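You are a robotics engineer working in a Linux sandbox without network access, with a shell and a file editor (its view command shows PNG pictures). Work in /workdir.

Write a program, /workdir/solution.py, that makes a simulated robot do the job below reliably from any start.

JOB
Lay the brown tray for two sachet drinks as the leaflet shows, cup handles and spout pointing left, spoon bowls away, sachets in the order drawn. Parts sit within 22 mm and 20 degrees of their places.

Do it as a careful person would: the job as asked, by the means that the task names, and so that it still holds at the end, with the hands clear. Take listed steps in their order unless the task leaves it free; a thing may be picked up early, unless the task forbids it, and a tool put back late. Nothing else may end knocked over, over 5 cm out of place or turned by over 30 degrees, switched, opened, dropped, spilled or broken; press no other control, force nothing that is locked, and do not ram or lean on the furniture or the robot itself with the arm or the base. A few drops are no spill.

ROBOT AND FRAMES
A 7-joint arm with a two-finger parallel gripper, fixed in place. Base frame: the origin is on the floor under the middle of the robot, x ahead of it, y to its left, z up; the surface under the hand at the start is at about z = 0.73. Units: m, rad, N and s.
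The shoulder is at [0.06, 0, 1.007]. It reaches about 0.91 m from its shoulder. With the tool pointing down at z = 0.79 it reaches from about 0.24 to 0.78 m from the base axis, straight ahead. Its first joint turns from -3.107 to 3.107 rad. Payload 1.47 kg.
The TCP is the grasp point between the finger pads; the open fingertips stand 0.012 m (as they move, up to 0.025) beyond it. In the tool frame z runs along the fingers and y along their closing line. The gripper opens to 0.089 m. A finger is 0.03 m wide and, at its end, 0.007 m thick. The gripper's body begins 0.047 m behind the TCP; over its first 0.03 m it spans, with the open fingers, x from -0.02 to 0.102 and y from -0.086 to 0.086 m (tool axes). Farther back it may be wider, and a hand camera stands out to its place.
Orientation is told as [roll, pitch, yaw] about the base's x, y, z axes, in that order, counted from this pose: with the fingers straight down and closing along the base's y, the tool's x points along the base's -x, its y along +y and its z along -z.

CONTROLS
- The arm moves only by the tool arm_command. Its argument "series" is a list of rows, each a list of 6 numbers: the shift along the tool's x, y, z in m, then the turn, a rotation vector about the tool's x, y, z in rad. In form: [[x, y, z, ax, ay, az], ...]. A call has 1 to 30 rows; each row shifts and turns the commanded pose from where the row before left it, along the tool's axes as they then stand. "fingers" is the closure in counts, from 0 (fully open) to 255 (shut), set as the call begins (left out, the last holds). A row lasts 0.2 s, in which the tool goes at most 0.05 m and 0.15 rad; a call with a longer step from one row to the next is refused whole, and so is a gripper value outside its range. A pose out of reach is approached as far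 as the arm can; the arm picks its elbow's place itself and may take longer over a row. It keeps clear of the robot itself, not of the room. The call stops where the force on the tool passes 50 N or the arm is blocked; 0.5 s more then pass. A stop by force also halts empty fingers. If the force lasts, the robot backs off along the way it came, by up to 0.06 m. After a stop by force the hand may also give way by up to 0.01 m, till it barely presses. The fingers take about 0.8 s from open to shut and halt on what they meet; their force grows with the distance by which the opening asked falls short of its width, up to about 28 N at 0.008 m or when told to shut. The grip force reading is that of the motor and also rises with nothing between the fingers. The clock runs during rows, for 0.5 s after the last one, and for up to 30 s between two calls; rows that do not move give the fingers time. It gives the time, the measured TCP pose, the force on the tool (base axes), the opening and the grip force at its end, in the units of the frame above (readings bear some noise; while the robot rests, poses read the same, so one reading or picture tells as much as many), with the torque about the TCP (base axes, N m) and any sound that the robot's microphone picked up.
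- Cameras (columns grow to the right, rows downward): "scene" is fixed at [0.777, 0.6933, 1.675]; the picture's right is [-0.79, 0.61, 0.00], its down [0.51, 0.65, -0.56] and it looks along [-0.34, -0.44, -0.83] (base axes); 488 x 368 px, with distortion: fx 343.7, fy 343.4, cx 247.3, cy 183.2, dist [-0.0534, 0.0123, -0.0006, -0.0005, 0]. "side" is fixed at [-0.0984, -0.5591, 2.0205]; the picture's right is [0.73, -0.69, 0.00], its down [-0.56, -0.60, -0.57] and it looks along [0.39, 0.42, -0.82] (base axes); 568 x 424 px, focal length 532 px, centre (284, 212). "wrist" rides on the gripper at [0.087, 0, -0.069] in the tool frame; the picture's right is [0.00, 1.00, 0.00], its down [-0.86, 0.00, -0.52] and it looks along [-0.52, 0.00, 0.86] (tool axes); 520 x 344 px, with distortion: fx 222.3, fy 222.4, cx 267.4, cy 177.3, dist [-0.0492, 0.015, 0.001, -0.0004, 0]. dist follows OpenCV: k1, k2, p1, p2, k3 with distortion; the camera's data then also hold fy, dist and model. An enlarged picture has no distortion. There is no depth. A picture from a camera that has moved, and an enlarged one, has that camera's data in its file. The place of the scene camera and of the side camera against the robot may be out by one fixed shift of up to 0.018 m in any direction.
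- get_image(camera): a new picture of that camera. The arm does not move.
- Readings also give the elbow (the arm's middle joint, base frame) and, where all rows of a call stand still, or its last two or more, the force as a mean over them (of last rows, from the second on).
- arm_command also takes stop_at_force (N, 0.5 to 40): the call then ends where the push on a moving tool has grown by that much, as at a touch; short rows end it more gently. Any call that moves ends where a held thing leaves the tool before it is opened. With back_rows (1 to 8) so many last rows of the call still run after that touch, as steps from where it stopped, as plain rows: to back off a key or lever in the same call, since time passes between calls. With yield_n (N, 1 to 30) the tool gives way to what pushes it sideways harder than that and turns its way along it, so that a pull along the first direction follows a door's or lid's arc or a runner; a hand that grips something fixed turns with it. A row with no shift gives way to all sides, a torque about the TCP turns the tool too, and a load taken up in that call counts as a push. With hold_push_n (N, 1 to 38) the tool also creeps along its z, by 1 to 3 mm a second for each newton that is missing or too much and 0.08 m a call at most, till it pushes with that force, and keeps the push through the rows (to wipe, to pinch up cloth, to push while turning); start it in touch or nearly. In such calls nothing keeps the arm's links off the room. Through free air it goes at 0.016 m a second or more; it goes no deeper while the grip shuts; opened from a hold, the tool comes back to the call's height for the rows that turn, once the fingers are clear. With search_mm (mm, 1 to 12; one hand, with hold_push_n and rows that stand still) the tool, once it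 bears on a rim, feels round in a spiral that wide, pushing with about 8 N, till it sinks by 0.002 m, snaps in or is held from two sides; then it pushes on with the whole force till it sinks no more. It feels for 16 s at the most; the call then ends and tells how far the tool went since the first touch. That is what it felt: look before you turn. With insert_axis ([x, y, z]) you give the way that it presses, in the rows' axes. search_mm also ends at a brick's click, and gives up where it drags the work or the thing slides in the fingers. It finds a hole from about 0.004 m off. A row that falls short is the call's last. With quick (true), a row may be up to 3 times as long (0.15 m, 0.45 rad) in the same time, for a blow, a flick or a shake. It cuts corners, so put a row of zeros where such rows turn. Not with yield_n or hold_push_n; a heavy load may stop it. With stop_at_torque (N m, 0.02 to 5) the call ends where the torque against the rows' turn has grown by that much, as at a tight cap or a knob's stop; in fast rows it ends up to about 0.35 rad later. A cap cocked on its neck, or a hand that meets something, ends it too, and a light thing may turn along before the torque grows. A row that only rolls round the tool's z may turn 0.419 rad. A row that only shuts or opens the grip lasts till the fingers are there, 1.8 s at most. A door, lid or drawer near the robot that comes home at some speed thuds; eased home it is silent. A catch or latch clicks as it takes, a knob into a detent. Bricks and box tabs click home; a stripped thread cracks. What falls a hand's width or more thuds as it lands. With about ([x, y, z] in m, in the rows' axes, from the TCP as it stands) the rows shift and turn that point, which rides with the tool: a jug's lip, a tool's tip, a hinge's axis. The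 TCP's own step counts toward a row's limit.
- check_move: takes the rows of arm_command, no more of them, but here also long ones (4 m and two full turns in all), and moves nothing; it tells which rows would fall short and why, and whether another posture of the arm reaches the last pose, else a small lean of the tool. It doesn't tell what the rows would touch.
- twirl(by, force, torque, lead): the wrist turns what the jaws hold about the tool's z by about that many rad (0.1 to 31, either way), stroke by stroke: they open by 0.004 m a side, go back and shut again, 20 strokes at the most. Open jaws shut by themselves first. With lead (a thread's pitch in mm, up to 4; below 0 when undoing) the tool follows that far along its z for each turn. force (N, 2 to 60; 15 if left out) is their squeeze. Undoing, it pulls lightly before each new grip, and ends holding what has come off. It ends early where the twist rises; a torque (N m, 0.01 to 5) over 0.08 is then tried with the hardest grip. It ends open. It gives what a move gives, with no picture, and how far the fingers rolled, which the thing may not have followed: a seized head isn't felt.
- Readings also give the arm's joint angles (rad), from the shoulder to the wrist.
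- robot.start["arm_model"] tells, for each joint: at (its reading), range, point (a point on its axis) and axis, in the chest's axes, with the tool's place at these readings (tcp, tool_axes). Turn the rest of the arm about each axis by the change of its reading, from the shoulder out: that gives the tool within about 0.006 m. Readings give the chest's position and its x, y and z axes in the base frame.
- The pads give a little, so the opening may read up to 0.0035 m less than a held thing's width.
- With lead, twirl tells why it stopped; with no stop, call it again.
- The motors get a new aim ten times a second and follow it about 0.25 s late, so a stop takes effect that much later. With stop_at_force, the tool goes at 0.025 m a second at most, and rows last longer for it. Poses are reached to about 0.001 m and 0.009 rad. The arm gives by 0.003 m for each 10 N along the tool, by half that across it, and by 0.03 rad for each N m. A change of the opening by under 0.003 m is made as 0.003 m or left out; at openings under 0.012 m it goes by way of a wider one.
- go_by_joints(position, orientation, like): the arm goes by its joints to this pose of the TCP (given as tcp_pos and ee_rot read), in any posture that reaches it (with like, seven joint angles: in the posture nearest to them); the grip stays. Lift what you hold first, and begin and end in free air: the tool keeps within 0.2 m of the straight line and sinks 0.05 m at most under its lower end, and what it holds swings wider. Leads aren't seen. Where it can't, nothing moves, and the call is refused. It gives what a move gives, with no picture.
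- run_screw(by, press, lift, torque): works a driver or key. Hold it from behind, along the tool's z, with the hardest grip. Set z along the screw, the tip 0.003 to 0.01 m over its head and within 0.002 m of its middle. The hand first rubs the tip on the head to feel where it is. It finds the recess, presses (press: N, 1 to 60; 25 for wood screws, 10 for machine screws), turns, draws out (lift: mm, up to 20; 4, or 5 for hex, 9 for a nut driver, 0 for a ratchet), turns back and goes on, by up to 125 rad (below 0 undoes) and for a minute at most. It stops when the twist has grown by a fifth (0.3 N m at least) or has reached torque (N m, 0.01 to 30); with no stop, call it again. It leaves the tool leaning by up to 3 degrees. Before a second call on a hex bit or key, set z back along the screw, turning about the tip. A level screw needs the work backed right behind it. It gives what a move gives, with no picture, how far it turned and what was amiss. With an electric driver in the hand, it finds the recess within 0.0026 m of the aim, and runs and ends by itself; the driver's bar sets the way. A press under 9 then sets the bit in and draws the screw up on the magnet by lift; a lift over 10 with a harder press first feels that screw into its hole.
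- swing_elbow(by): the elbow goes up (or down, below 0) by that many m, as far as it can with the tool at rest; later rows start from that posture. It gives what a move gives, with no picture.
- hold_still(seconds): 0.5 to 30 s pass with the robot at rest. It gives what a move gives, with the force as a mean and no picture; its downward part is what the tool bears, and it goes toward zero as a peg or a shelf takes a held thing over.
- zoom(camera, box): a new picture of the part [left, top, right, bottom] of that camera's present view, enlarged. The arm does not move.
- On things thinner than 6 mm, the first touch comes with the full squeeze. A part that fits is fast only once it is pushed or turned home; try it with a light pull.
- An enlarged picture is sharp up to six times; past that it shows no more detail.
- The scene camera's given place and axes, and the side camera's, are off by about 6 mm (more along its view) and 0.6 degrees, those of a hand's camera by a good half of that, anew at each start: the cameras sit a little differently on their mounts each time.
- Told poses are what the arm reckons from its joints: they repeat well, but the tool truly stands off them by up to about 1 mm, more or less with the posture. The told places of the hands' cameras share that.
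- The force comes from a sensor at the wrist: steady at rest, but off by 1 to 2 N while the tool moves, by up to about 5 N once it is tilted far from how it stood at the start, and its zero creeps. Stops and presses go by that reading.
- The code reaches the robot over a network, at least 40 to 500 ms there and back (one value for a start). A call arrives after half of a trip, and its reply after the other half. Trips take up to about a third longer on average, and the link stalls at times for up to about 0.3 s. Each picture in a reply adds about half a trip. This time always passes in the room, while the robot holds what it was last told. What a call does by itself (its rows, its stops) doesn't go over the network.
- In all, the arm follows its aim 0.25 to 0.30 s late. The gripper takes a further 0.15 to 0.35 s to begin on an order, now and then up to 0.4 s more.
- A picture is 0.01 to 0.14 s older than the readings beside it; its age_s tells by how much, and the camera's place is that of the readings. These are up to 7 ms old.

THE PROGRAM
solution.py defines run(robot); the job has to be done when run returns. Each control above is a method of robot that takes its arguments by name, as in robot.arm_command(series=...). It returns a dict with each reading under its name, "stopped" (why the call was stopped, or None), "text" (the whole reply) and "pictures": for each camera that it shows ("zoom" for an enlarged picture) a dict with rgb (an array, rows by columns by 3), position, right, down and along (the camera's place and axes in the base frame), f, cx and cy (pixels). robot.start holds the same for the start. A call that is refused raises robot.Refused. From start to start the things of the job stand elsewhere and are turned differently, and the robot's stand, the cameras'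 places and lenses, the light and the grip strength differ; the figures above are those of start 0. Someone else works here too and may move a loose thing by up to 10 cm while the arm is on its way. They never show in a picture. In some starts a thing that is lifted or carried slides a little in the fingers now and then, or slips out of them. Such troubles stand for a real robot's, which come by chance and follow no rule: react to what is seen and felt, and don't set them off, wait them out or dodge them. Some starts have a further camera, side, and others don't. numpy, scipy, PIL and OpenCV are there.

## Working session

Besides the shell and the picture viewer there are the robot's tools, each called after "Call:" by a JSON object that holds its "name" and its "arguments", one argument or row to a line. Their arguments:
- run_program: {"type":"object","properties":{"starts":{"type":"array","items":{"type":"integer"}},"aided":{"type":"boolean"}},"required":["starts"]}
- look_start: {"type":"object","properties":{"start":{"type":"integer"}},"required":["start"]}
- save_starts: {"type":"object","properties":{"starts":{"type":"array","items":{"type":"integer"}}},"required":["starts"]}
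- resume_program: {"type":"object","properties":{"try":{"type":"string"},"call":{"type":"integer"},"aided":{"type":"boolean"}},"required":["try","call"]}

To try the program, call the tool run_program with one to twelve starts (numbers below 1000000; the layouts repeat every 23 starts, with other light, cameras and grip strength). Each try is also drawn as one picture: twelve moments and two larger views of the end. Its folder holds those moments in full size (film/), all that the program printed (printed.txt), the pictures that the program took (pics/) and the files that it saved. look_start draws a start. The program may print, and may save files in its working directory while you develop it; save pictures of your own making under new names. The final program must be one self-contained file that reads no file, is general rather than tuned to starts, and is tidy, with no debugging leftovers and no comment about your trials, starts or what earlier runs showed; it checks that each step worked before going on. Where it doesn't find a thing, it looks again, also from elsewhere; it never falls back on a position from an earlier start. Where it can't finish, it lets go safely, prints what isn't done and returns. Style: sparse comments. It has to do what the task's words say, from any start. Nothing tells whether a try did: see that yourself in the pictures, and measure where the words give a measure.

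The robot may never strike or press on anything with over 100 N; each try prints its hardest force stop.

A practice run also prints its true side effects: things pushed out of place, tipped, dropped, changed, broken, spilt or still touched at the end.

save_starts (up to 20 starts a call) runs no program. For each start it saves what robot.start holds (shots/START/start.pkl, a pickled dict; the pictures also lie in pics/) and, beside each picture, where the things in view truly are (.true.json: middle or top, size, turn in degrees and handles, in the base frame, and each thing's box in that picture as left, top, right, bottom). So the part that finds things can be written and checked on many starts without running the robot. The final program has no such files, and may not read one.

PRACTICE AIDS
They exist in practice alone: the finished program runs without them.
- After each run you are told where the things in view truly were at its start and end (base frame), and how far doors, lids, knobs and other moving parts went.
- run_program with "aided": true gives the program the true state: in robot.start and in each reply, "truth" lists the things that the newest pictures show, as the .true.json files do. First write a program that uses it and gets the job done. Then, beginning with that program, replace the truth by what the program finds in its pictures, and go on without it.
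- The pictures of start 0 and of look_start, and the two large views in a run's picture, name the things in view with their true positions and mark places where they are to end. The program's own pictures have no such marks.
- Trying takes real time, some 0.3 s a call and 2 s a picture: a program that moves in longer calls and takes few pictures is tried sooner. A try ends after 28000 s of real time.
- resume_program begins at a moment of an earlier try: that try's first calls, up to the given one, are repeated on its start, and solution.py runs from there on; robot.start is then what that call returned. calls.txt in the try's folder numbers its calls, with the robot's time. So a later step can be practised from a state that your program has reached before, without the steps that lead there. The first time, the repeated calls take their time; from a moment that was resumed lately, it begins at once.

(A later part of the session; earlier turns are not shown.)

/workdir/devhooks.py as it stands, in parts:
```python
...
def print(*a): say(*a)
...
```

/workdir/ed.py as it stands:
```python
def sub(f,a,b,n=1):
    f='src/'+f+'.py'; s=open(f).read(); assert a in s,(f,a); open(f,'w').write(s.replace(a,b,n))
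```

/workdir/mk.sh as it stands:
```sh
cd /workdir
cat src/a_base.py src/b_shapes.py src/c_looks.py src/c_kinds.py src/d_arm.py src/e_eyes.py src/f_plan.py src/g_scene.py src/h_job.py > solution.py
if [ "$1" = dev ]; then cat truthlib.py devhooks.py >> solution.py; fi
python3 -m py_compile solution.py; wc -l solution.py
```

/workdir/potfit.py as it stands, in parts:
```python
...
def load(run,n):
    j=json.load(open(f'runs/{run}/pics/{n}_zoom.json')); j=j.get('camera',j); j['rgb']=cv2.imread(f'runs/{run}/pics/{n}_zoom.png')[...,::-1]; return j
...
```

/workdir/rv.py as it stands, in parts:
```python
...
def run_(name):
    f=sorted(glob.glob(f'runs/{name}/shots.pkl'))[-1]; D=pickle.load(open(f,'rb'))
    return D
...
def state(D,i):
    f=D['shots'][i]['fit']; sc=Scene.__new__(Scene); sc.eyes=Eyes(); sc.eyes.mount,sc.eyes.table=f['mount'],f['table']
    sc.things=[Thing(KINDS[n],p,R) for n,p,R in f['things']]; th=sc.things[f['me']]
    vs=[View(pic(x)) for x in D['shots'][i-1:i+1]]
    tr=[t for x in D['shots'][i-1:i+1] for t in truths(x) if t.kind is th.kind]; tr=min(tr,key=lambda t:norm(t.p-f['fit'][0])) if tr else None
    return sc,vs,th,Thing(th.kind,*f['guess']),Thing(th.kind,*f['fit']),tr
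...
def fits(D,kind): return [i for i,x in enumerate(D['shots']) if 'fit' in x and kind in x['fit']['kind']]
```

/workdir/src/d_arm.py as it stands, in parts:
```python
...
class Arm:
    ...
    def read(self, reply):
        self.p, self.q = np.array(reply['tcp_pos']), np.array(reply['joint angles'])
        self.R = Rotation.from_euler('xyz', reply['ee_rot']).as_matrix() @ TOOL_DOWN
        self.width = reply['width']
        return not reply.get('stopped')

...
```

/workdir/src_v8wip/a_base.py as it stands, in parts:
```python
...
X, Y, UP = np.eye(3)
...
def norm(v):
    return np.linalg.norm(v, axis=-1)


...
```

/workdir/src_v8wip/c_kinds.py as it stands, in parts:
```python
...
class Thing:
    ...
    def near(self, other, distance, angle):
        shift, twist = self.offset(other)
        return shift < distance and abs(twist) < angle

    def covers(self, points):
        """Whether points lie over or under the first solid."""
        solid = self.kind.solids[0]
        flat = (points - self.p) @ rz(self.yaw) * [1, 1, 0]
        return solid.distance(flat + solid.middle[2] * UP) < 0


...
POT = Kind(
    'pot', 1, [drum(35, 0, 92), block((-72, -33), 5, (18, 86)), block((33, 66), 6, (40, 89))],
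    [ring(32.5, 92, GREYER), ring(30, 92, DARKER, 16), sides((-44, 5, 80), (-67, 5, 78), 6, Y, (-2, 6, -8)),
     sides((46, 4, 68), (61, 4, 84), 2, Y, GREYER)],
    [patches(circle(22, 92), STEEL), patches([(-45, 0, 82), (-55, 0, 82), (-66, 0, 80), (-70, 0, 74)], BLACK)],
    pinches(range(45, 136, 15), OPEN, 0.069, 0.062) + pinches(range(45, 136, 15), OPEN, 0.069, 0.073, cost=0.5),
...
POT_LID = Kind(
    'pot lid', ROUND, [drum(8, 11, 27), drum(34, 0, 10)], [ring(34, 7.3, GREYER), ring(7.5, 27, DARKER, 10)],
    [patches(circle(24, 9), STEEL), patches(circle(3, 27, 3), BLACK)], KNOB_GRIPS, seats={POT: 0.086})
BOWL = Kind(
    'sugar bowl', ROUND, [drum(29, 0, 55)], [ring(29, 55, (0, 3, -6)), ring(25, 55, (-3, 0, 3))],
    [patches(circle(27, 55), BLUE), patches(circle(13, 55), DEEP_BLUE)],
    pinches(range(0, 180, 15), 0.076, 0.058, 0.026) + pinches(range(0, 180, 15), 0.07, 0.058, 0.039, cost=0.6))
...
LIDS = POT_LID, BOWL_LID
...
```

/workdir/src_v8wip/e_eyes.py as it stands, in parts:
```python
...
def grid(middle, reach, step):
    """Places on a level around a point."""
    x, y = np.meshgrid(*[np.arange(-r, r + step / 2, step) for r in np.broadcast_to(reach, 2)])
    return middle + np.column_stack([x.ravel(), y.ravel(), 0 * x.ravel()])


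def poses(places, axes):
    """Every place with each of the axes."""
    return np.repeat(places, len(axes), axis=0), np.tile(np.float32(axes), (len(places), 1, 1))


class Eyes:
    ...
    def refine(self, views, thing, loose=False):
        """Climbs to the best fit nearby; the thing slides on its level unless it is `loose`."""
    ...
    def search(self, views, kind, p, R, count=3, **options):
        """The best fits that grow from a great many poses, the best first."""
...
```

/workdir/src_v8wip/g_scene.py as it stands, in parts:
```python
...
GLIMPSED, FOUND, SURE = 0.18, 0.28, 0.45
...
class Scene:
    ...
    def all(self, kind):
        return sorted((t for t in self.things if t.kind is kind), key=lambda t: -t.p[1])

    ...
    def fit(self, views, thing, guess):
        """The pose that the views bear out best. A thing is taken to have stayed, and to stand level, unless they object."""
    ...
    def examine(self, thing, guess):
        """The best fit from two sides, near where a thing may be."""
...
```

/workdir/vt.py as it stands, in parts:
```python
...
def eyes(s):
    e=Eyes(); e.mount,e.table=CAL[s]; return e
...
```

```bash
cd /workdir && cat vt.py | head -30; cat > tlid.py <<'E'
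exec(open('rv.py').read())
rows=[]
for f in sorted(glob.glob('runs/0[4-9]*/shots.pkl')):
    n=f.split('/')[1]
    if n[:3] < '040': continue
    D=pickle.load(open(f,'rb'))
    for i in fits(D,'lid'):
        x=D['shots'][i]['fit']
        if x['guess'][0][2]<0.775 or x['guess'][0][2]>0.83 or x['fit'][2]<0.3: continue
        sc,vs,th,g,ft,tr=state(D,i)
        base=sc.all(POT if th.kind is POT_LID else BOWL)[0]
        if not base.covers(ft.p): continue
        lv=sc.eyes.search(vs,th.kind,*poses(grid(base.p+base.kind.solids[0].middle*0+th.kind.seats[base.kind]*UP,0.012,0.002),[np.eye(3)]))[0]
        tl=sc.eyes.refine(vs,lv,loose=True)
        ts=[t for y in D['shots'][i-1:i+1] for t in y['truth'] if t['name']==th.kind.name]
        tt=ts[0].get('tilt') if ts else None
        rows.append((n,i,th.kind.name,tt,lv.score,tl.score,np.degrees(np.arccos(min(1,tl.R[2,2]))),(tl.p[2]-lv.p[2])*1e3,norm((tl.p-base.p)[:2])*1e3))
pickle.dump(rows,open('data/lidrows.pkl','wb'))
for r in rows:
    if r[3] or r[5]-r[4]>0.04 or r[7]>1.8: print('%s %d %s true %s level %.2f loose %.2f tilt %.1f dz %.1f off %.1f'%r)
for k in ('pot lid','sugar lid'):
    a=np.array([[r[4],r[5]-r[4],r[6],r[7],r[8]] for r in rows if r[2]==k and not r[3]]); print(k,len(a)); print(np.round(np.percentile(a,[0,5,50,95,99,100],axis=0),3))
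E
sh mk.sh >/dev/null; OMP_NUM_THREADS=1 python3 tlid.py
```

```text
import sys,os,time,glob
from sh import *
for f in ('a_base','b_shapes','c_looks','c_kinds','d_arm','e_eyes','f_plan','g_scene'): exec(open(f'src/{f}.py').read())
exec(open('truthlib.py').read())
np.set_printoptions(precision=2,suppress=True,linewidth=190)
ALL=[100,101,103,104,106,108,109,110,113]
def truths(x): return [t for t in (from_truth(t) for t in x['truth'] if 'centre' in t) if t and abs(t.p[1])<0.75]
def tablecol(e,d):
    g=np.array([[x,y,TABLE] for x in np.arange(0.3,0.8,0.01) for y in np.arange(-0.5,0.5,0.01) if abs(y)>0.25])
    e.table=np.zeros(3,np.float32)
    e.table=np.nanmedian(np.vstack([e.sample(View(x['pic']),g[None])[0] for x in d[:5]]),axis=0)
CAL=pickle.load(open('data/cal.pkl','rb'))
def eyes(s):
    e=Eyes(); e.mount,e.table=CAL[s]; return e
def ontray(t,ts):
    tr=[x for x in ts if x.kind is TRAY]
    return bool(tr) and (np.abs(tr[0].local(t.p))[:2]<[0.145,0.225]).all()
def rect(e,x,P):
    v=View(x['pic']); p,R=e.camera(v); q=(P-p)@R; uv=(q[...,:2]/q[...,2:]*v.f+v.centre).astype(np.float32)
    return cv2.remap(x['pic']['rgb'],uv,None,cv2.INTER_CUBIC)
def loadg(s):
    d=pickle.load(open(f'data/g{s}.pkl','rb')); return d['shots']
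def spins(n,span=2*PI): return turn(np.outer(np.arange(n)*span/n,UP))
def alltruth(d):
    out=[]
    for x in d[:14]:
        for t in truths(x):
            if not any(t.kind is u.kind and norm(t.p-u.p)<0.01 for u in out): out.append(t)
    m=np.mean([t.p for t in out if 'sachet' in t.kind.name],0); out.append(Thing(HOLDER,np.r_[m[:2],TABLE],rz(PI/2)))
    return out
040_start619 145 sugar lid true None level 0.54 loose 0.56 tilt 2.6 dz 1.9 off 1.0
040_start619 192 sugar lid true None level 0.52 loose 0.53 tilt 2.5 dz 1.9 off 0.7
040_start625 126 sugar lid true None level 0.58 loose 0.60 tilt 2.9 dz 2.0 off 1.6
040_start625 173 sugar lid true None level 0.57 loose 0.59 tilt 2.3 dz 2.8 off 0.4
040_start626 173 sugar lid true None level 0.53 loose 0.55 tilt 2.0 dz 3.0 off 0.6
040_start628 126 sugar lid true None level 0.52 loose 0.55 tilt 3.0 dz 2.5 off 0.6
040_start628 175 pot lid true None level 0.64 loose 0.67 tilt 0.8 dz 1.9 off 1.5
040_start629 180 sugar lid true None level 0.56 loose 0.58 tilt 1.7 dz 3.4 off 0.9
040_start631 136 sugar lid true None level 0.49 loose 0.54 tilt 3.2 dz 3.8 off 0.5
040_start631 191 sugar lid true None level 0.50 loose 0.54 tilt 2.5 dz 3.6 off 1.9
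040_start632 130 sugar lid true None level 0.53 loose 0.59 tilt 2.1 dz 4.3 off 0.5
040_start632 177 sugar lid true None level 0.49 loose 0.55 tilt 2.4 dz 4.8 off 0.4
040_start633 126 sugar lid true None level 0.52 loose 0.54 tilt 3.0 dz 2.8 off 0.8
040_start633 173 sugar lid true None level 0.51 loose 0.54 tilt 3.5 dz 2.8 off 0.6
041_start0 181 pot lid true None level 0.61 loose 0.63 tilt 0.6 dz 2.7 off 2.0
041_start103 131 sugar lid true None level 0.54 loose 0.56 tilt 2.7 dz 2.8 off 0.6
041_start103 178 sugar lid true None level 0.54 loose 0.57 tilt 2.3 dz 2.7 off 0.8
041_start15 126 sugar lid true None level 0.47 loose 0.50 tilt 2.6 dz 2.5 off 0.5
041_start15 173 sugar lid true None level 0.47 loose 0.51 tilt 2.5 dz 3.5 off 1.1
041_start305 133 pot lid true None level 0.60 loose 0.61 tilt 0.7 dz 2.6 off 0.8
041_start305 173 sugar lid true None level 0.52 loose 0.55 tilt 3.4 dz 2.3 off 0.6
041_start305 175 pot lid true None level 0.58 loose 0.62 tilt 1.1 dz 3.0 off 2.1
041_start309 132 sugar lid true None level 0.52 loose 0.54 tilt 3.7 dz 1.9 off 0.3
041_start309 179 sugar lid true None level 0.53 loose 0.55 tilt 3.3 dz 2.5 off 0.9
041_start309 181 pot lid true None level 0.61 loose 0.64 tilt 1.1 dz 2.7 off 2.0
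041_start505 133 sugar lid true None level 0.54 loose 0.56 tilt 2.6 dz 2.0 off 0.9
041_start600 156 pot lid true None level 0.57 loose 0.59 tilt 0.7 dz 3.0 off 1.1
041_start600 198 pot lid true None level 0.57 loose 0.60 tilt 0.6 dz 3.6 off 2.4
041_start604 140 pot lid true None level 0.62 loose 0.64 tilt 0.7 dz 2.3 off 1.0
041_start604 180 sugar lid true None level 0.53 loose 0.57 tilt 3.4 dz 3.1 off 0.4
041_start604 182 pot lid true None level 0.62 loose 0.63 tilt 0.3 dz 1.9 off 1.6
041_start612 126 sugar lid true None level 0.54 loose 0.57 tilt 3.7 dz 3.3 off 0.4
041_start615 173 sugar lid true None level 0.56 loose 0.58 tilt 3.2 dz 2.3 off 1.2
041_start615 175 pot lid true None level 0.61 loose 0.63 tilt 0.6 dz 2.3 off 1.8
042_start440 147 sugar lid true 0 level 0.48 loose 0.50 tilt 3.7 dz 2.4 off 0.4
042_start440 170 pot lid true 129 level 0.35 loose 0.40 tilt 8.5 dz -3.5 off 0.8
042_start440 174 pot lid true 129 level 0.24 loose 0.34 tilt 13.4 dz -6.9 off 1.3
042_start440 185 pot lid true 129 level 0.28 loose 0.34 tilt 14.3 dz -4.1 off 1.0
042_start440 189 pot lid true 129 level 0.28 loose 0.33 tilt 13.8 dz -3.9 off 1.1
042_start440 191 pot lid true 129 level 0.26 loose 0.39 tilt 3.9 dz -9.1 off 2.6
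042_start440 215 sugar lid true 0 level 0.51 loose 0.53 tilt 3.2 dz 2.0 off 1.0
042_start440 217 pot lid true 129 level 0.28 loose 0.34 tilt 5.3 dz -2.7 off 0.9
042_start440 219 pot lid true 129 level 0.26 loose 0.36 tilt 9.8 dz -5.2 off 0.6
042_start440 226 pot lid true 129 level 0.28 loose 0.33 tilt 4.0 dz -2.9 off 0.5
042_start440 234 pot lid true 129 level 0.23 loose 0.32 tilt 14.6 dz -6.5 off 1.1
042_start440 241 pot lid true 129 level 0.29 loose 0.35 tilt 5.2 dz -4.4 off 0.5
042_start440 245 pot lid true 129 level 0.25 loose 0.38 tilt 3.3 dz -7.0 off 1.9
042_start441 201 pot lid true 0 level 0.63 loose 0.65 tilt 1.3 dz 2.4 off 1.9
042_start442 146 sugar lid true 0 level 0.58 loose 0.61 tilt 2.3 dz 3.0 off 0.5
042_start442 173 pot lid true 146 level 0.29 loose 0.37 tilt 11.7 dz -3.1 off 0.8
042_start442 177 pot lid true 146 level 0.23 loose 0.31 tilt 13.5 dz -4.0 off 1.0
042_start442 186 pot lid true 146 level 0.29 loose 0.38 tilt 5.6 dz -3.8 off 0.4
042_start442 192 pot lid true 146 level 0.22 loose 0.32 tilt 13.0 dz -4.3 off 1.0
042_start442 197 pot lid true 146 level 0.26 loose 0.35 tilt 10.5 dz -2.7 off 0.2
042_start442 199 pot lid true 146 level 0.25 loose 0.36 tilt 10.9 dz -3.6 off 0.2
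042_start442 206 pot lid true 146 level 0.29 loose 0.38 tilt 4.6 dz -4.3 off 0.6
042_start442 210 pot lid true 146 level 0.22 loose 0.30 tilt 15.0 dz -4.0 off 0.5
042_start442 221 pot lid true 146 level 0.28 loose 0.38 tilt 7.8 dz -3.8 off 0.6
042_start442 227 pot lid true 146 level 0.22 loose 0.31 tilt 15.7 dz -3.7 off 0.5
042_start442 232 pot lid true 146 level 0.23 loose 0.33 tilt 12.9 dz -4.3 off 1.3
042_start442 234 pot lid true 146 level 0.24 loose 0.33 tilt 12.3 dz -4.7 off 0.9
042_start442 241 pot lid true 146 level 0.29 loose 0.36 tilt 4.5 dz -3.1 off 1.0
042_start442 245 pot lid true 146 level 0.22 loose 0.31 tilt 16.1 dz -4.5 off 1.2
042_start442 256 pot lid true 146 level 0.28 loose 0.38 tilt 5.7 dz -3.8 off 0.6
042_start442 266 pot lid true 146 level 0.25 loose 0.33 tilt 13.4 dz -4.2 off 0.7
042_start442 268 pot lid true 146 level 0.23 loose 0.29 tilt 6.4 dz -3.7 off 0.9
042_start442 275 pot lid true 146 level 0.29 loose 0.37 tilt 3.8 dz -3.7 off 0.5
042_start442 279 pot lid true 146 level 0.21 loose 0.31 tilt 15.8 dz -4.5 off 0.9
042_start442 290 pot lid true 146 level 0.30 loose 0.36 tilt 11.6 dz -2.0 off 0.5
042_start442 298 pot lid true 146 level 0.28 loose 0.36 tilt 8.0 dz -3.9 off 0.6
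042_start442 300 pot lid true 146 level 0.28 loose 0.37 tilt 11.8 dz -2.6 off 0.2
042_start442 307 pot lid true 146 level 0.29 loose 0.37 tilt 11.1 dz -3.0 off 0.3
042_start442 320 pot lid true 146 level 0.30 loose 0.38 tilt 12.3 dz -3.5 off 0.3
042_start442 326 pot lid true 146 level 0.24 loose 0.32 tilt 15.2 dz -4.2 off 0.9
042_start442 330 pot lid true 146 level 0.24 loose 0.32 tilt 2.6 dz -3.8 off 0.7
042_start442 332 pot lid true 146 level 0.23 loose 0.31 tilt 12.8 dz -4.3 off 0.7
042_start442 339 pot lid true 146 level 0.29 loose 0.36 tilt 11.1 dz -2.2 off 0.5
042_start442 343 pot lid true 146 level 0.23 loose 0.30 tilt 3.2 dz -4.6 off 0.9
042_start442 352 pot lid true 146 level 0.29 loose 0.37 tilt 5.3 dz -4.1 off 0.6
042_start442 358 pot lid true 146 level 0.23 loose 0.31 tilt 13.6 dz -4.0 off 0.5
042_start442 362 pot lid true 146 level 0.28 loose 0.36 tilt 11.5 dz -3.5 off 0.4
042_start442 364 pot lid true 146 level 0.28 loose 0.36 tilt 3.1 dz -4.5 off 0.4
042_start442 371 pot lid true 146 level 0.28 loose 0.37 tilt 8.7 dz -3.4 off 0.4
042_start442 375 pot lid true 146 level 0.24 loose 0.32 tilt 8.1 dz -4.2 off 0.8
042_start442 386 pot lid true 146 level 0.29 loose 0.36 tilt 5.0 dz -3.2 off 0.3
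042_start442 392 pot lid true 146 level 0.22 loose 0.32 tilt 15.2 dz -4.6 off 0.7
042_start442 396 pot lid true 146 level 0.23 loose 0.31 tilt 11.6 dz -4.0 off 0.6
042_start442 398 pot lid true 146 level 0.23 loose 0.32 tilt 12.9 dz -4.3 off 0.9
042_start442 405 pot lid true 146 level 0.29 loose 0.39 tilt 4.8 dz -3.5 off 0.6
042_start442 409 pot lid true 146 level 0.24 loose 0.32 tilt 13.8 dz -4.6 off 1.0
042_start442 418 pot lid true 146 level 0.30 loose 0.37 tilt 4.8 dz -4.0 off 0.6
042_start442 424 pot lid true 146 level 0.24 loose 0.32 tilt 15.5 dz -5.1 off 1.0
042_start442 428 pot lid true 146 level 0.28 loose 0.34 tilt 3.1 dz -4.7 off 0.7
042_start442 430 pot lid true 146 level 0.26 loose 0.36 tilt 12.6 dz -3.6 off 0.5
042_start442 437 pot lid true 146 level 0.29 loose 0.36 tilt 3.9 dz -3.8 off 0.3
042_start442 441 pot lid true 146 level 0.23 loose 0.33 tilt 10.7 dz -5.5 off 0.8
042_start442 450 pot lid true 146 level 0.29 loose 0.39 tilt 4.6 dz -3.8 off 0.5
042_start442 456 pot lid true 146 level 0.21 loose 0.31 tilt 15.1 dz -4.5 off 0.6
042_start442 460 pot lid true 146 level 0.22 loose 0.30 tilt 10.7 dz -4.9 off 0.8
042_start442 462 pot lid true 146 level 0.22 loose 0.30 tilt 7.0 dz -3.9 off 0.4
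042_start442 469 pot lid true 146 level 0.30 loose 0.36 tilt 4.0 dz -3.3 off 0.5
042_start442 473 pot lid true 146 level 0.24 loose 0.31 tilt 11.0 dz -3.9 off 0.6
042_start442 482 pot lid true 146 level 0.30 loose 0.37 tilt 5.2 dz -2.8 off 0.6
042_start442 488 pot lid true 146 level 0.22 loose 0.31 tilt 14.6 dz -4.5 off 0.4
042_start442 492 pot lid true 146 level 0.27 loose 0.35 tilt 2.8 dz -4.8 off 0.5
042_start442 494 pot lid true 146 level 0.26 loose 0.37 tilt 9.9 dz -3.0 off 0.3
042_start442 501 pot lid true 146 level 0.29 loose 0.37 tilt 3.5 dz -3.6 off 0.5
042_start442 507 pot lid true 146 level 0.23 loose 0.32 tilt 9.8 dz -4.6 off 0.5
042_start442 514 pot lid true 146 level 0.29 loose 0.37 tilt 6.4 dz -3.7 off 0.4
042_start442 520 pot lid true 146 level 0.24 loose 0.32 tilt 12.0 dz -4.2 off 0.6
042_start442 542 sugar lid true 0 level 0.56 loose 0.60 tilt 2.5 dz 3.0 off 0.2
042_start442 606 sugar lid true 0 level 0.55 loose 0.58 tilt 2.7 dz 2.6 off 0.7
042_start443 165 pot lid true 0 level 0.61 loose 0.63 tilt 0.7 dz 2.1 off 1.9
042_start443 187 sugar lid true 0 level 0.52 loose 0.52 tilt 2.8 dz 2.5 off 0.7
042_start443 189 pot lid true 0 level 0.60 loose 0.62 tilt 1.1 dz 2.3 off 2.3
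043_start700 173 sugar lid true None level 0.59 loose 0.61 tilt 2.6 dz 2.3 off 0.3
043_start701 126 sugar lid true None level 0.54 loose 0.57 tilt 5.6 dz 2.0 off 0.9
043_start701 173 sugar lid true None level 0.53 loose 0.56 tilt 4.9 dz 1.8 off 0.4
043_start702 131 sugar lid true None level 0.54 loose 0.57 tilt 3.5 dz 2.5 off 0.9
043_start702 178 sugar lid true None level 0.51 loose 0.53 tilt 3.6 dz 2.1 off 0.5
043_start703 185 sugar lid true None level 0.54 loose 0.57 tilt 2.7 dz 2.9 off 0.6
043_start704 132 sugar lid true None level 0.51 loose 0.55 tilt 2.0 dz 3.8 off 0.4
043_start705 133 sugar lid true None level 0.54 loose 0.56 tilt 2.5 dz 2.8 off 1.3
043_start706 173 sugar lid true None level 0.59 loose 0.62 tilt 2.5 dz 3.1 off 1.4
043_start707 133 pot lid true None level 0.63 loose 0.64 tilt 0.7 dz 2.2 off 2.0
043_start707 173 sugar lid true None level 0.57 loose 0.60 tilt 2.8 dz 2.5 off 0.3
043_start707 175 pot lid true None level 0.60 loose 0.64 tilt 0.3 dz 3.2 off 2.3
043_start708 182 sugar lid true None level 0.57 loose 0.59 tilt 3.1 dz 1.9 off 0.6
043_start709 126 sugar lid true None level 0.57 loose 0.59 tilt 2.7 dz 3.0 off 0.5
043_start709 177 sugar lid true None level 0.57 loose 0.59 tilt 2.7 dz 3.0 off 0.4
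043_start710 173 sugar lid true None level 0.56 loose 0.59 tilt 3.7 dz 2.1 off 0.4
043_start711 302 sugar lid true None level 0.50 loose 0.52 tilt 1.7 dz 2.5 off 0.5
047_start711 157 sugar lid true None level 0.56 loose 0.59 tilt 2.2 dz 2.3 off 0.7
050_start712 132 sugar lid true None level 0.51 loose 0.53 tilt 3.8 dz 2.3 off 0.4
050_start712 179 sugar lid true None level 0.52 loose 0.55 tilt 3.4 dz 2.7 off 0.8
050_start713 181 sugar lid true None level 0.54 loose 0.57 tilt 3.3 dz 2.6 off 0.3
050_start713 183 pot lid true None level 0.59 loose 0.62 tilt 1.2 dz 3.3 off 1.5
050_start715 198 pot lid true None level 0.60 loose 0.63 tilt 0.7 dz 2.6 off 2.0
050_start716 131 sugar lid true None level 0.53 loose 0.55 tilt 2.4 dz 2.7 off 0.7
050_start716 178 sugar lid true None level 0.50 loose 0.52 tilt 0.0 dz 2.9 off 0.5
050_start717 178 sugar lid true None level 0.58 loose 0.60 tilt 2.5 dz 2.1 off 0.5
050_start718 147 sugar lid true None level 0.53 loose 0.55 tilt 2.0 dz 2.7 off 1.2
050_start718 154 pot lid true None level 0.58 loose 0.59 tilt 1.2 dz 2.2 off 1.9
050_start718 194 sugar lid true None level 0.54 loose 0.56 tilt 1.5 dz 2.6 off 0.6
050_start719 132 sugar lid true None level 0.49 loose 0.53 tilt 4.4 dz 1.7 off 1.8
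050_start719 139 pot lid true None level 0.56 loose 0.57 tilt 0.9 dz 2.5 off 1.7
050_start719 181 pot lid true None level 0.57 loose 0.59 tilt 1.1 dz 2.1 off 2.8
050_start721 132 sugar lid true None level 0.51 loose 0.53 tilt 3.3 dz 2.0 off 0.5
050_start721 179 sugar lid true None level 0.54 loose 0.57 tilt 2.9 dz 2.8 off 0.8
050_start722 126 sugar lid true None level 0.55 loose 0.57 tilt 2.6 dz 2.3 off 0.9
050_start722 173 sugar lid true None level 0.54 loose 0.58 tilt 2.5 dz 2.7 off 0.3
050_start723 175 pot lid true None level 0.60 loose 0.62 tilt 1.0 dz 2.5 off 1.3
053_start718 130 sugar lid true None level 0.54 loose 0.58 tilt 2.7 dz 3.5 off 1.0
057_start701 78 pot lid true 9 level 0.45 loose 0.53 tilt 6.5 dz 3.8 off 4.5
057_start701 82 pot lid true 9 level 0.45 loose 0.54 tilt 5.7 dz 3.6 off 5.6
057_start701 120 pot lid true 11 level 0.40 loose 0.52 tilt 12.6 dz 5.3 off 4.9
057_start701 124 pot lid true 11 level 0.41 loose 0.51 tilt 11.4 dz 4.5 off 7.1
057_start701 132 sugar lid true 0 level 0.53 loose 0.57 tilt 3.5 dz 3.3 off 2.3
057_start701 136 sugar lid true 0 level 0.54 loose 0.57 tilt 3.8 dz 2.7 off 0.2
057_start701 138 sugar lid true 0 level 0.53 loose 0.56 tilt 3.1 dz 2.5 off 1.8
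057_start701 142 sugar lid true 0 level 0.55 loose 0.58 tilt 3.2 dz 2.2 off 0.7
057_start701 148 sugar lid true 0 level 0.52 loose 0.55 tilt 5.5 dz 1.9 off 0.2
057_start701 150 sugar lid true 0 level 0.51 loose 0.53 tilt 3.4 dz 2.2 off 1.9
057_start701 154 sugar lid true 0 level 0.54 loose 0.57 tilt 3.1 dz 2.3 off 0.6
057_start809 72 pot lid true 11 level 0.42 loose 0.48 tilt 6.0 dz 3.2 off 6.1
057_start809 76 pot lid true 11 level 0.42 loose 0.48 tilt 6.7 dz 3.9 off 6.2
057_start809 78 pot lid true 6 level 0.39 loose 0.40 tilt 9.6 dz -1.4 off 4.1
057_start809 80 pot lid true 6 level 0.38 loose 0.40 tilt 10.1 dz -0.7 off 3.8
057_start809 91 pot lid true 6 level 0.42 loose 0.51 tilt 5.3 dz 3.2 off 2.5
057_start809 141 sugar lid true 0 level 0.53 loose 0.55 tilt 2.1 dz 3.2 off 0.8
057_start809 145 sugar lid true 0 level 0.53 loose 0.55 tilt 1.7 dz 3.4 off 0.8
057_start809 147 sugar lid true 0 level 0.50 loose 0.51 tilt 1.5 dz 3.4 off 2.6
057_start809 157 sugar lid true 0 level 0.53 loose 0.55 tilt 3.3 dz 2.5 off 0.7
058_start701 97 pot lid true 8 level 0.38 loose 0.43 tilt 5.0 dz 2.8 off 3.9
058_start701 99 pot lid true 8 level 0.37 loose 0.40 tilt 5.2 dz 3.6 off 3.8
058_start701 106 pot lid true 8 level 0.44 loose 0.55 tilt 6.0 dz 6.2 off 4.6
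058_start701 110 pot lid true 8 level 0.43 loose 0.55 tilt 5.5 dz 6.0 off 5.0
058_start701 148 sugar lid true 0 level 0.51 loose 0.54 tilt 2.7 dz 2.2 off 3.6
058_start701 152 sugar lid true 0 level 0.51 loose 0.54 tilt 3.4 dz 3.0 off 0.6
058_start701 154 sugar lid true 0 level 0.54 loose 0.57 tilt 3.3 dz 2.8 off 1.2
058_start701 158 sugar lid true 0 level 0.53 loose 0.57 tilt 3.1 dz 2.5 off 1.1
058_start701 166 sugar lid true 0 level 0.52 loose 0.55 tilt 3.0 dz 2.7 off 2.0
058_start701 170 sugar lid true 0 level 0.52 loose 0.55 tilt 2.8 dz 3.0 off 0.9
058_start701 172 sugar lid true 0 level 0.51 loose 0.54 tilt 5.0 dz 2.2 off 2.4
058_start809 96 pot lid true 8 level 0.34 loose 0.39 tilt 5.9 dz 3.5 off 3.3
058_start809 98 pot lid true 8 level 0.33 loose 0.40 tilt 5.3 dz 4.0 off 3.2
058_start809 109 pot lid true 8 level 0.42 loose 0.52 tilt 5.9 dz 5.8 off 5.3
058_start809 141 sugar lid true 0 level 0.50 loose 0.53 tilt 1.4 dz 2.8 off 3.3
058_start809 147 sugar lid true 0 level 0.52 loose 0.54 tilt 3.8 dz 2.6 off 4.3
058_start809 151 sugar lid true 0 level 0.52 loose 0.54 tilt 3.9 dz 2.0 off 0.5
058_start809 157 sugar lid true 0 level 0.49 loose 0.50 tilt 1.3 dz 2.8 off 0.7
058_start809 165 sugar lid true 0 level 0.53 loose 0.55 tilt 2.5 dz 2.9 off 2.0
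059_start701 78 pot lid true 7 level 0.47 loose 0.56 tilt 5.5 dz 4.1 off 4.7
059_start701 82 pot lid true 7 level 0.47 loose 0.55 tilt 5.3 dz 3.7 off 3.1
059_start701 84 pot lid true 6 level 0.46 loose 0.55 tilt 5.9 dz 3.4 off 4.3
059_start701 88 pot lid true 6 level 0.46 loose 0.56 tilt 6.3 dz 3.6 off 4.2
059_start701 102 pot lid true 8 level 0.32 loose 0.41 tilt 5.6 dz 4.8 off 8.3
059_start701 104 pot lid true 8 level 0.32 loose 0.41 tilt 5.7 dz 4.4 off 8.1
059_start701 132 pot lid true 8 level 0.31 loose 0.40 tilt 5.4 dz 5.5 off 5.4
059_start701 134 pot lid true 8 level 0.33 loose 0.41 tilt 5.5 dz 5.4 off 5.2
059_start701 164 pot lid true 8 level 0.36 loose 0.46 tilt 5.5 dz 6.0 off 5.4
059_start701 166 pot lid true 8 level 0.35 loose 0.46 tilt 5.5 dz 5.2 off 5.2
059_start701 198 pot lid true 8 level 0.36 loose 0.47 tilt 4.0 dz 7.6 off 5.2
059_start701 200 pot lid true 8 level 0.37 loose 0.44 tilt 9.0 dz 5.9 off 4.4
059_start701 230 pot lid true 8 level 0.37 loose 0.46 tilt 5.9 dz 7.1 off 5.7
059_start701 232 pot lid true 8 level 0.36 loose 0.46 tilt 5.7 dz 5.7 off 5.7
059_start701 276 sugar lid true 0 level 0.54 loose 0.57 tilt 3.6 dz 3.5 off 2.2
059_start701 282 sugar lid true 0 level 0.52 loose 0.55 tilt 1.6 dz 3.4 off 3.2
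059_start701 286 sugar lid true 0 level 0.51 loose 0.53 tilt 5.1 dz 2.1 off 0.8
059_start701 288 sugar lid true 0 level 0.55 loose 0.58 tilt 1.6 dz 3.4 off 2.1
059_start701 292 sugar lid true 0 level 0.53 loose 0.56 tilt 1.0 dz 3.1 off 1.2
059_start701 294 sugar lid true 0 level 0.50 loose 0.52 tilt 2.6 dz 2.5 off 3.2
059_start809 103 pot lid true 8 level 0.31 loose 0.39 tilt 5.4 dz 4.0 off 5.9
059_start809 105 pot lid true 8 level 0.30 loose 0.40 tilt 5.6 dz 4.7 off 5.8
059_start809 135 pot lid true 8 level 0.35 loose 0.45 tilt 5.3 dz 6.0 off 5.1
059_start809 137 pot lid true 8 level 0.35 loose 0.45 tilt 5.7 dz 7.6 off 5.5
059_start809 167 pot lid true 8 level 0.36 loose 0.46 tilt 5.5 dz 5.9 off 5.6
059_start809 169 pot lid true 8 level 0.36 loose 0.46 tilt 5.8 dz 6.9 off 5.5
059_start809 205 pot lid true 8 level 0.37 loose 0.48 tilt 5.6 dz 6.5 off 4.7
059_start809 207 pot lid true 7 level 0.33 loose 0.42 tilt 5.8 dz 4.2 off 5.5
059_start809 209 pot lid true 7 level 0.32 loose 0.43 tilt 6.0 dz 3.9 off 5.3
059_start809 241 pot lid true 7 level 0.34 loose 0.43 tilt 5.9 dz 3.3 off 3.6
059_start809 243 pot lid true 7 level 0.33 loose 0.41 tilt 5.2 dz 3.8 off 3.5
059_start809 277 sugar lid true 0 level 0.54 loose 0.56 tilt 2.7 dz 2.1 off 4.2
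059_start809 281 sugar lid true 0 level 0.53 loose 0.55 tilt 3.5 dz 2.4 off 0.7
059_start809 283 sugar lid true 0 level 0.51 loose 0.54 tilt 3.4 dz 3.0 off 3.9
059_start809 287 sugar lid true 0 level 0.50 loose 0.52 tilt 4.2 dz 2.6 off 0.8
059_start809 293 sugar lid true 0 level 0.51 loose 0.53 tilt 2.0 dz 2.5 off 0.5
059_start809 301 sugar lid true 11 level 0.36 loose 0.46 tilt 11.6 dz 4.7 off 4.1
059_start809 303 sugar lid true 11 level 0.37 loose 0.47 tilt 11.9 dz 4.9 off 4.1
059_start809 312 sugar lid true 11 level 0.37 loose 0.47 tilt 11.0 dz 4.3 off 4.1
pot lid 190
[[ 0.47  0.    0.3  -2.19  0.16]
 [ 0.49  0.01  0.71 -1.02  0.48]
 [ 0.54  0.01  2.    0.21  1.56]
 [ 0.63  0.02  3.42  2.48  3.18]
 [ 0.65  0.03  3.79  3.16  5.64]
 [ 0.65  0.04  4.53  3.55  6.37]]
sugar lid 164
[[ 0.47 -0.01  0.   -1.38  0.13]
 [ 0.49  0.01  1.68  0.27  0.25]
 [ 0.53  0.02  3.33  2.02  0.68]
 [ 0.57  0.04  6.69  3.4   3.22]
 [ 0.58  0.05 11.26  3.94  4.25]
 [ 0.59  0.06 11.87  4.81  4.56]]
```

```bash
cd /workdir && cp src_v8wip/h_job.py src/h_job.py && python3 - <<'E'
from ed import sub
sub('g_scene', """        if thing.kind.grips:
            tilted = self.eyes.refine(views, best, loose=True)
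            tilted.score -= 0.05 if thing.kind in LIDS else 0.15
            if tilted.score > best.score and (tilted.R[2, 2] < np.cos(0.06) or tilted.p[2] > best.p[2] + 0.002):
                return tilted
        return best
""", """        if thing.kind.grips:
            loose = self.eyes.refine(views, best, loose=True)
            tilted, raised = loose.R[2, 2] < np.cos(0.08), loose.p[2] > best.p[2] + 0.002
            loose.score -= 0.005 if thing.kind in LIDS and tilted else 0.15
            if loose.score > best.score and (tilted or raised):
                return loose
        return best
""")
sub('g_scene', """        best, least = self.examine(thing, thing), SURE if thing.kind in LIDS else FOUND
        if best.score < (SURE if thing.fallen else least):
""", """        best = self.examine(thing, thing)
        if best.score < (SURE if thing.fallen or thing.kind in LIDS else FOUND):
""")
sub('g_scene', "        if best.score < least:\n", "        if best.score < FOUND:\n")
sub('h_job', """        slack, rise, tilt = (0.005, 0.003, 0.07) if part.kind in LIDS else (0.014, 0.008, 0.25)
""", """        slack, rise, tilt, least = (0.005, 0.003, 0.07, SURE) if part.kind in LIDS else (0.014, 0.008, 0.25, 0)
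""")
sub('h_job', "return part.score > 0 and level", "return part.score > least and level")
E
cat > tlid2.py <<'E'
exec(open('rv.py').read())
from collections import Counter
rows=pickle.load(open('data/lidrows.pkl','rb')); C=Counter(); last=None
for r in rows:
    if r[0]!=last: D=run_(r[0]); last=r[0]
    if r[3] and r[3]>90: continue
    sc,vs,th,g,ft,tr=state(D,r[1]); th.fallen=False
    base=sc.all(POT if th.kind is POT_LID else BOWL)[0]
    goal=Thing(th.kind,base.p+th.kind.seats[base.kind]*UP,np.eye(3))
    f=sc.fit(vs,th,goal)
    sits=f.score>SURE and f.p[2]-goal.p[2]<0.003 and f.R[2,2]>np.cos(0.07) and f.near(goal,0.005,1)
    C[r[2],bool(r[3]),bool(sits)]+=1
    if bool(r[3])==bool(sits): print(r[0],r[1],r[2],r[3],'score %.2f tilt %.1f off %.1f'%(f.score,np.degrees(np.arccos(min(1,f.R[2,2]))),1e3*norm(f.p-goal.p)),'| %.2f %.2f %.1f'%r[4:7])
print(C)
E
OMP_NUM_THREADS=1 python3 tlid2.py
```

```text
058_start701 85 pot lid 0 score 0.60 tilt 0.0 off 6.2 | 0.55 0.56 2.0
058_start809 72 pot lid 0 score 0.55 tilt 0.0 off 5.6 | 0.50 0.52 3.4
058_start809 84 pot lid 0 score 0.55 tilt 0.0 off 5.6 | 0.50 0.51 2.8
058_start809 123 pot lid 0 score 0.54 tilt 0.0 off 5.2 | 0.49 0.50 3.2
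Counter({('pot lid', False, True): 186, ('sugar lid', False, True): 164, ('pot lid', True, False): 41, ('pot lid', False, False): 4, ('sugar lid', True, False): 3})
```

```bash
cd /workdir && rm -rf src_v8wip && cp -r src src_v8 && sh mk.sh dev && awk 'length > 130' src/*.py | wc -l
```

```text
1380 solution.py
2
```

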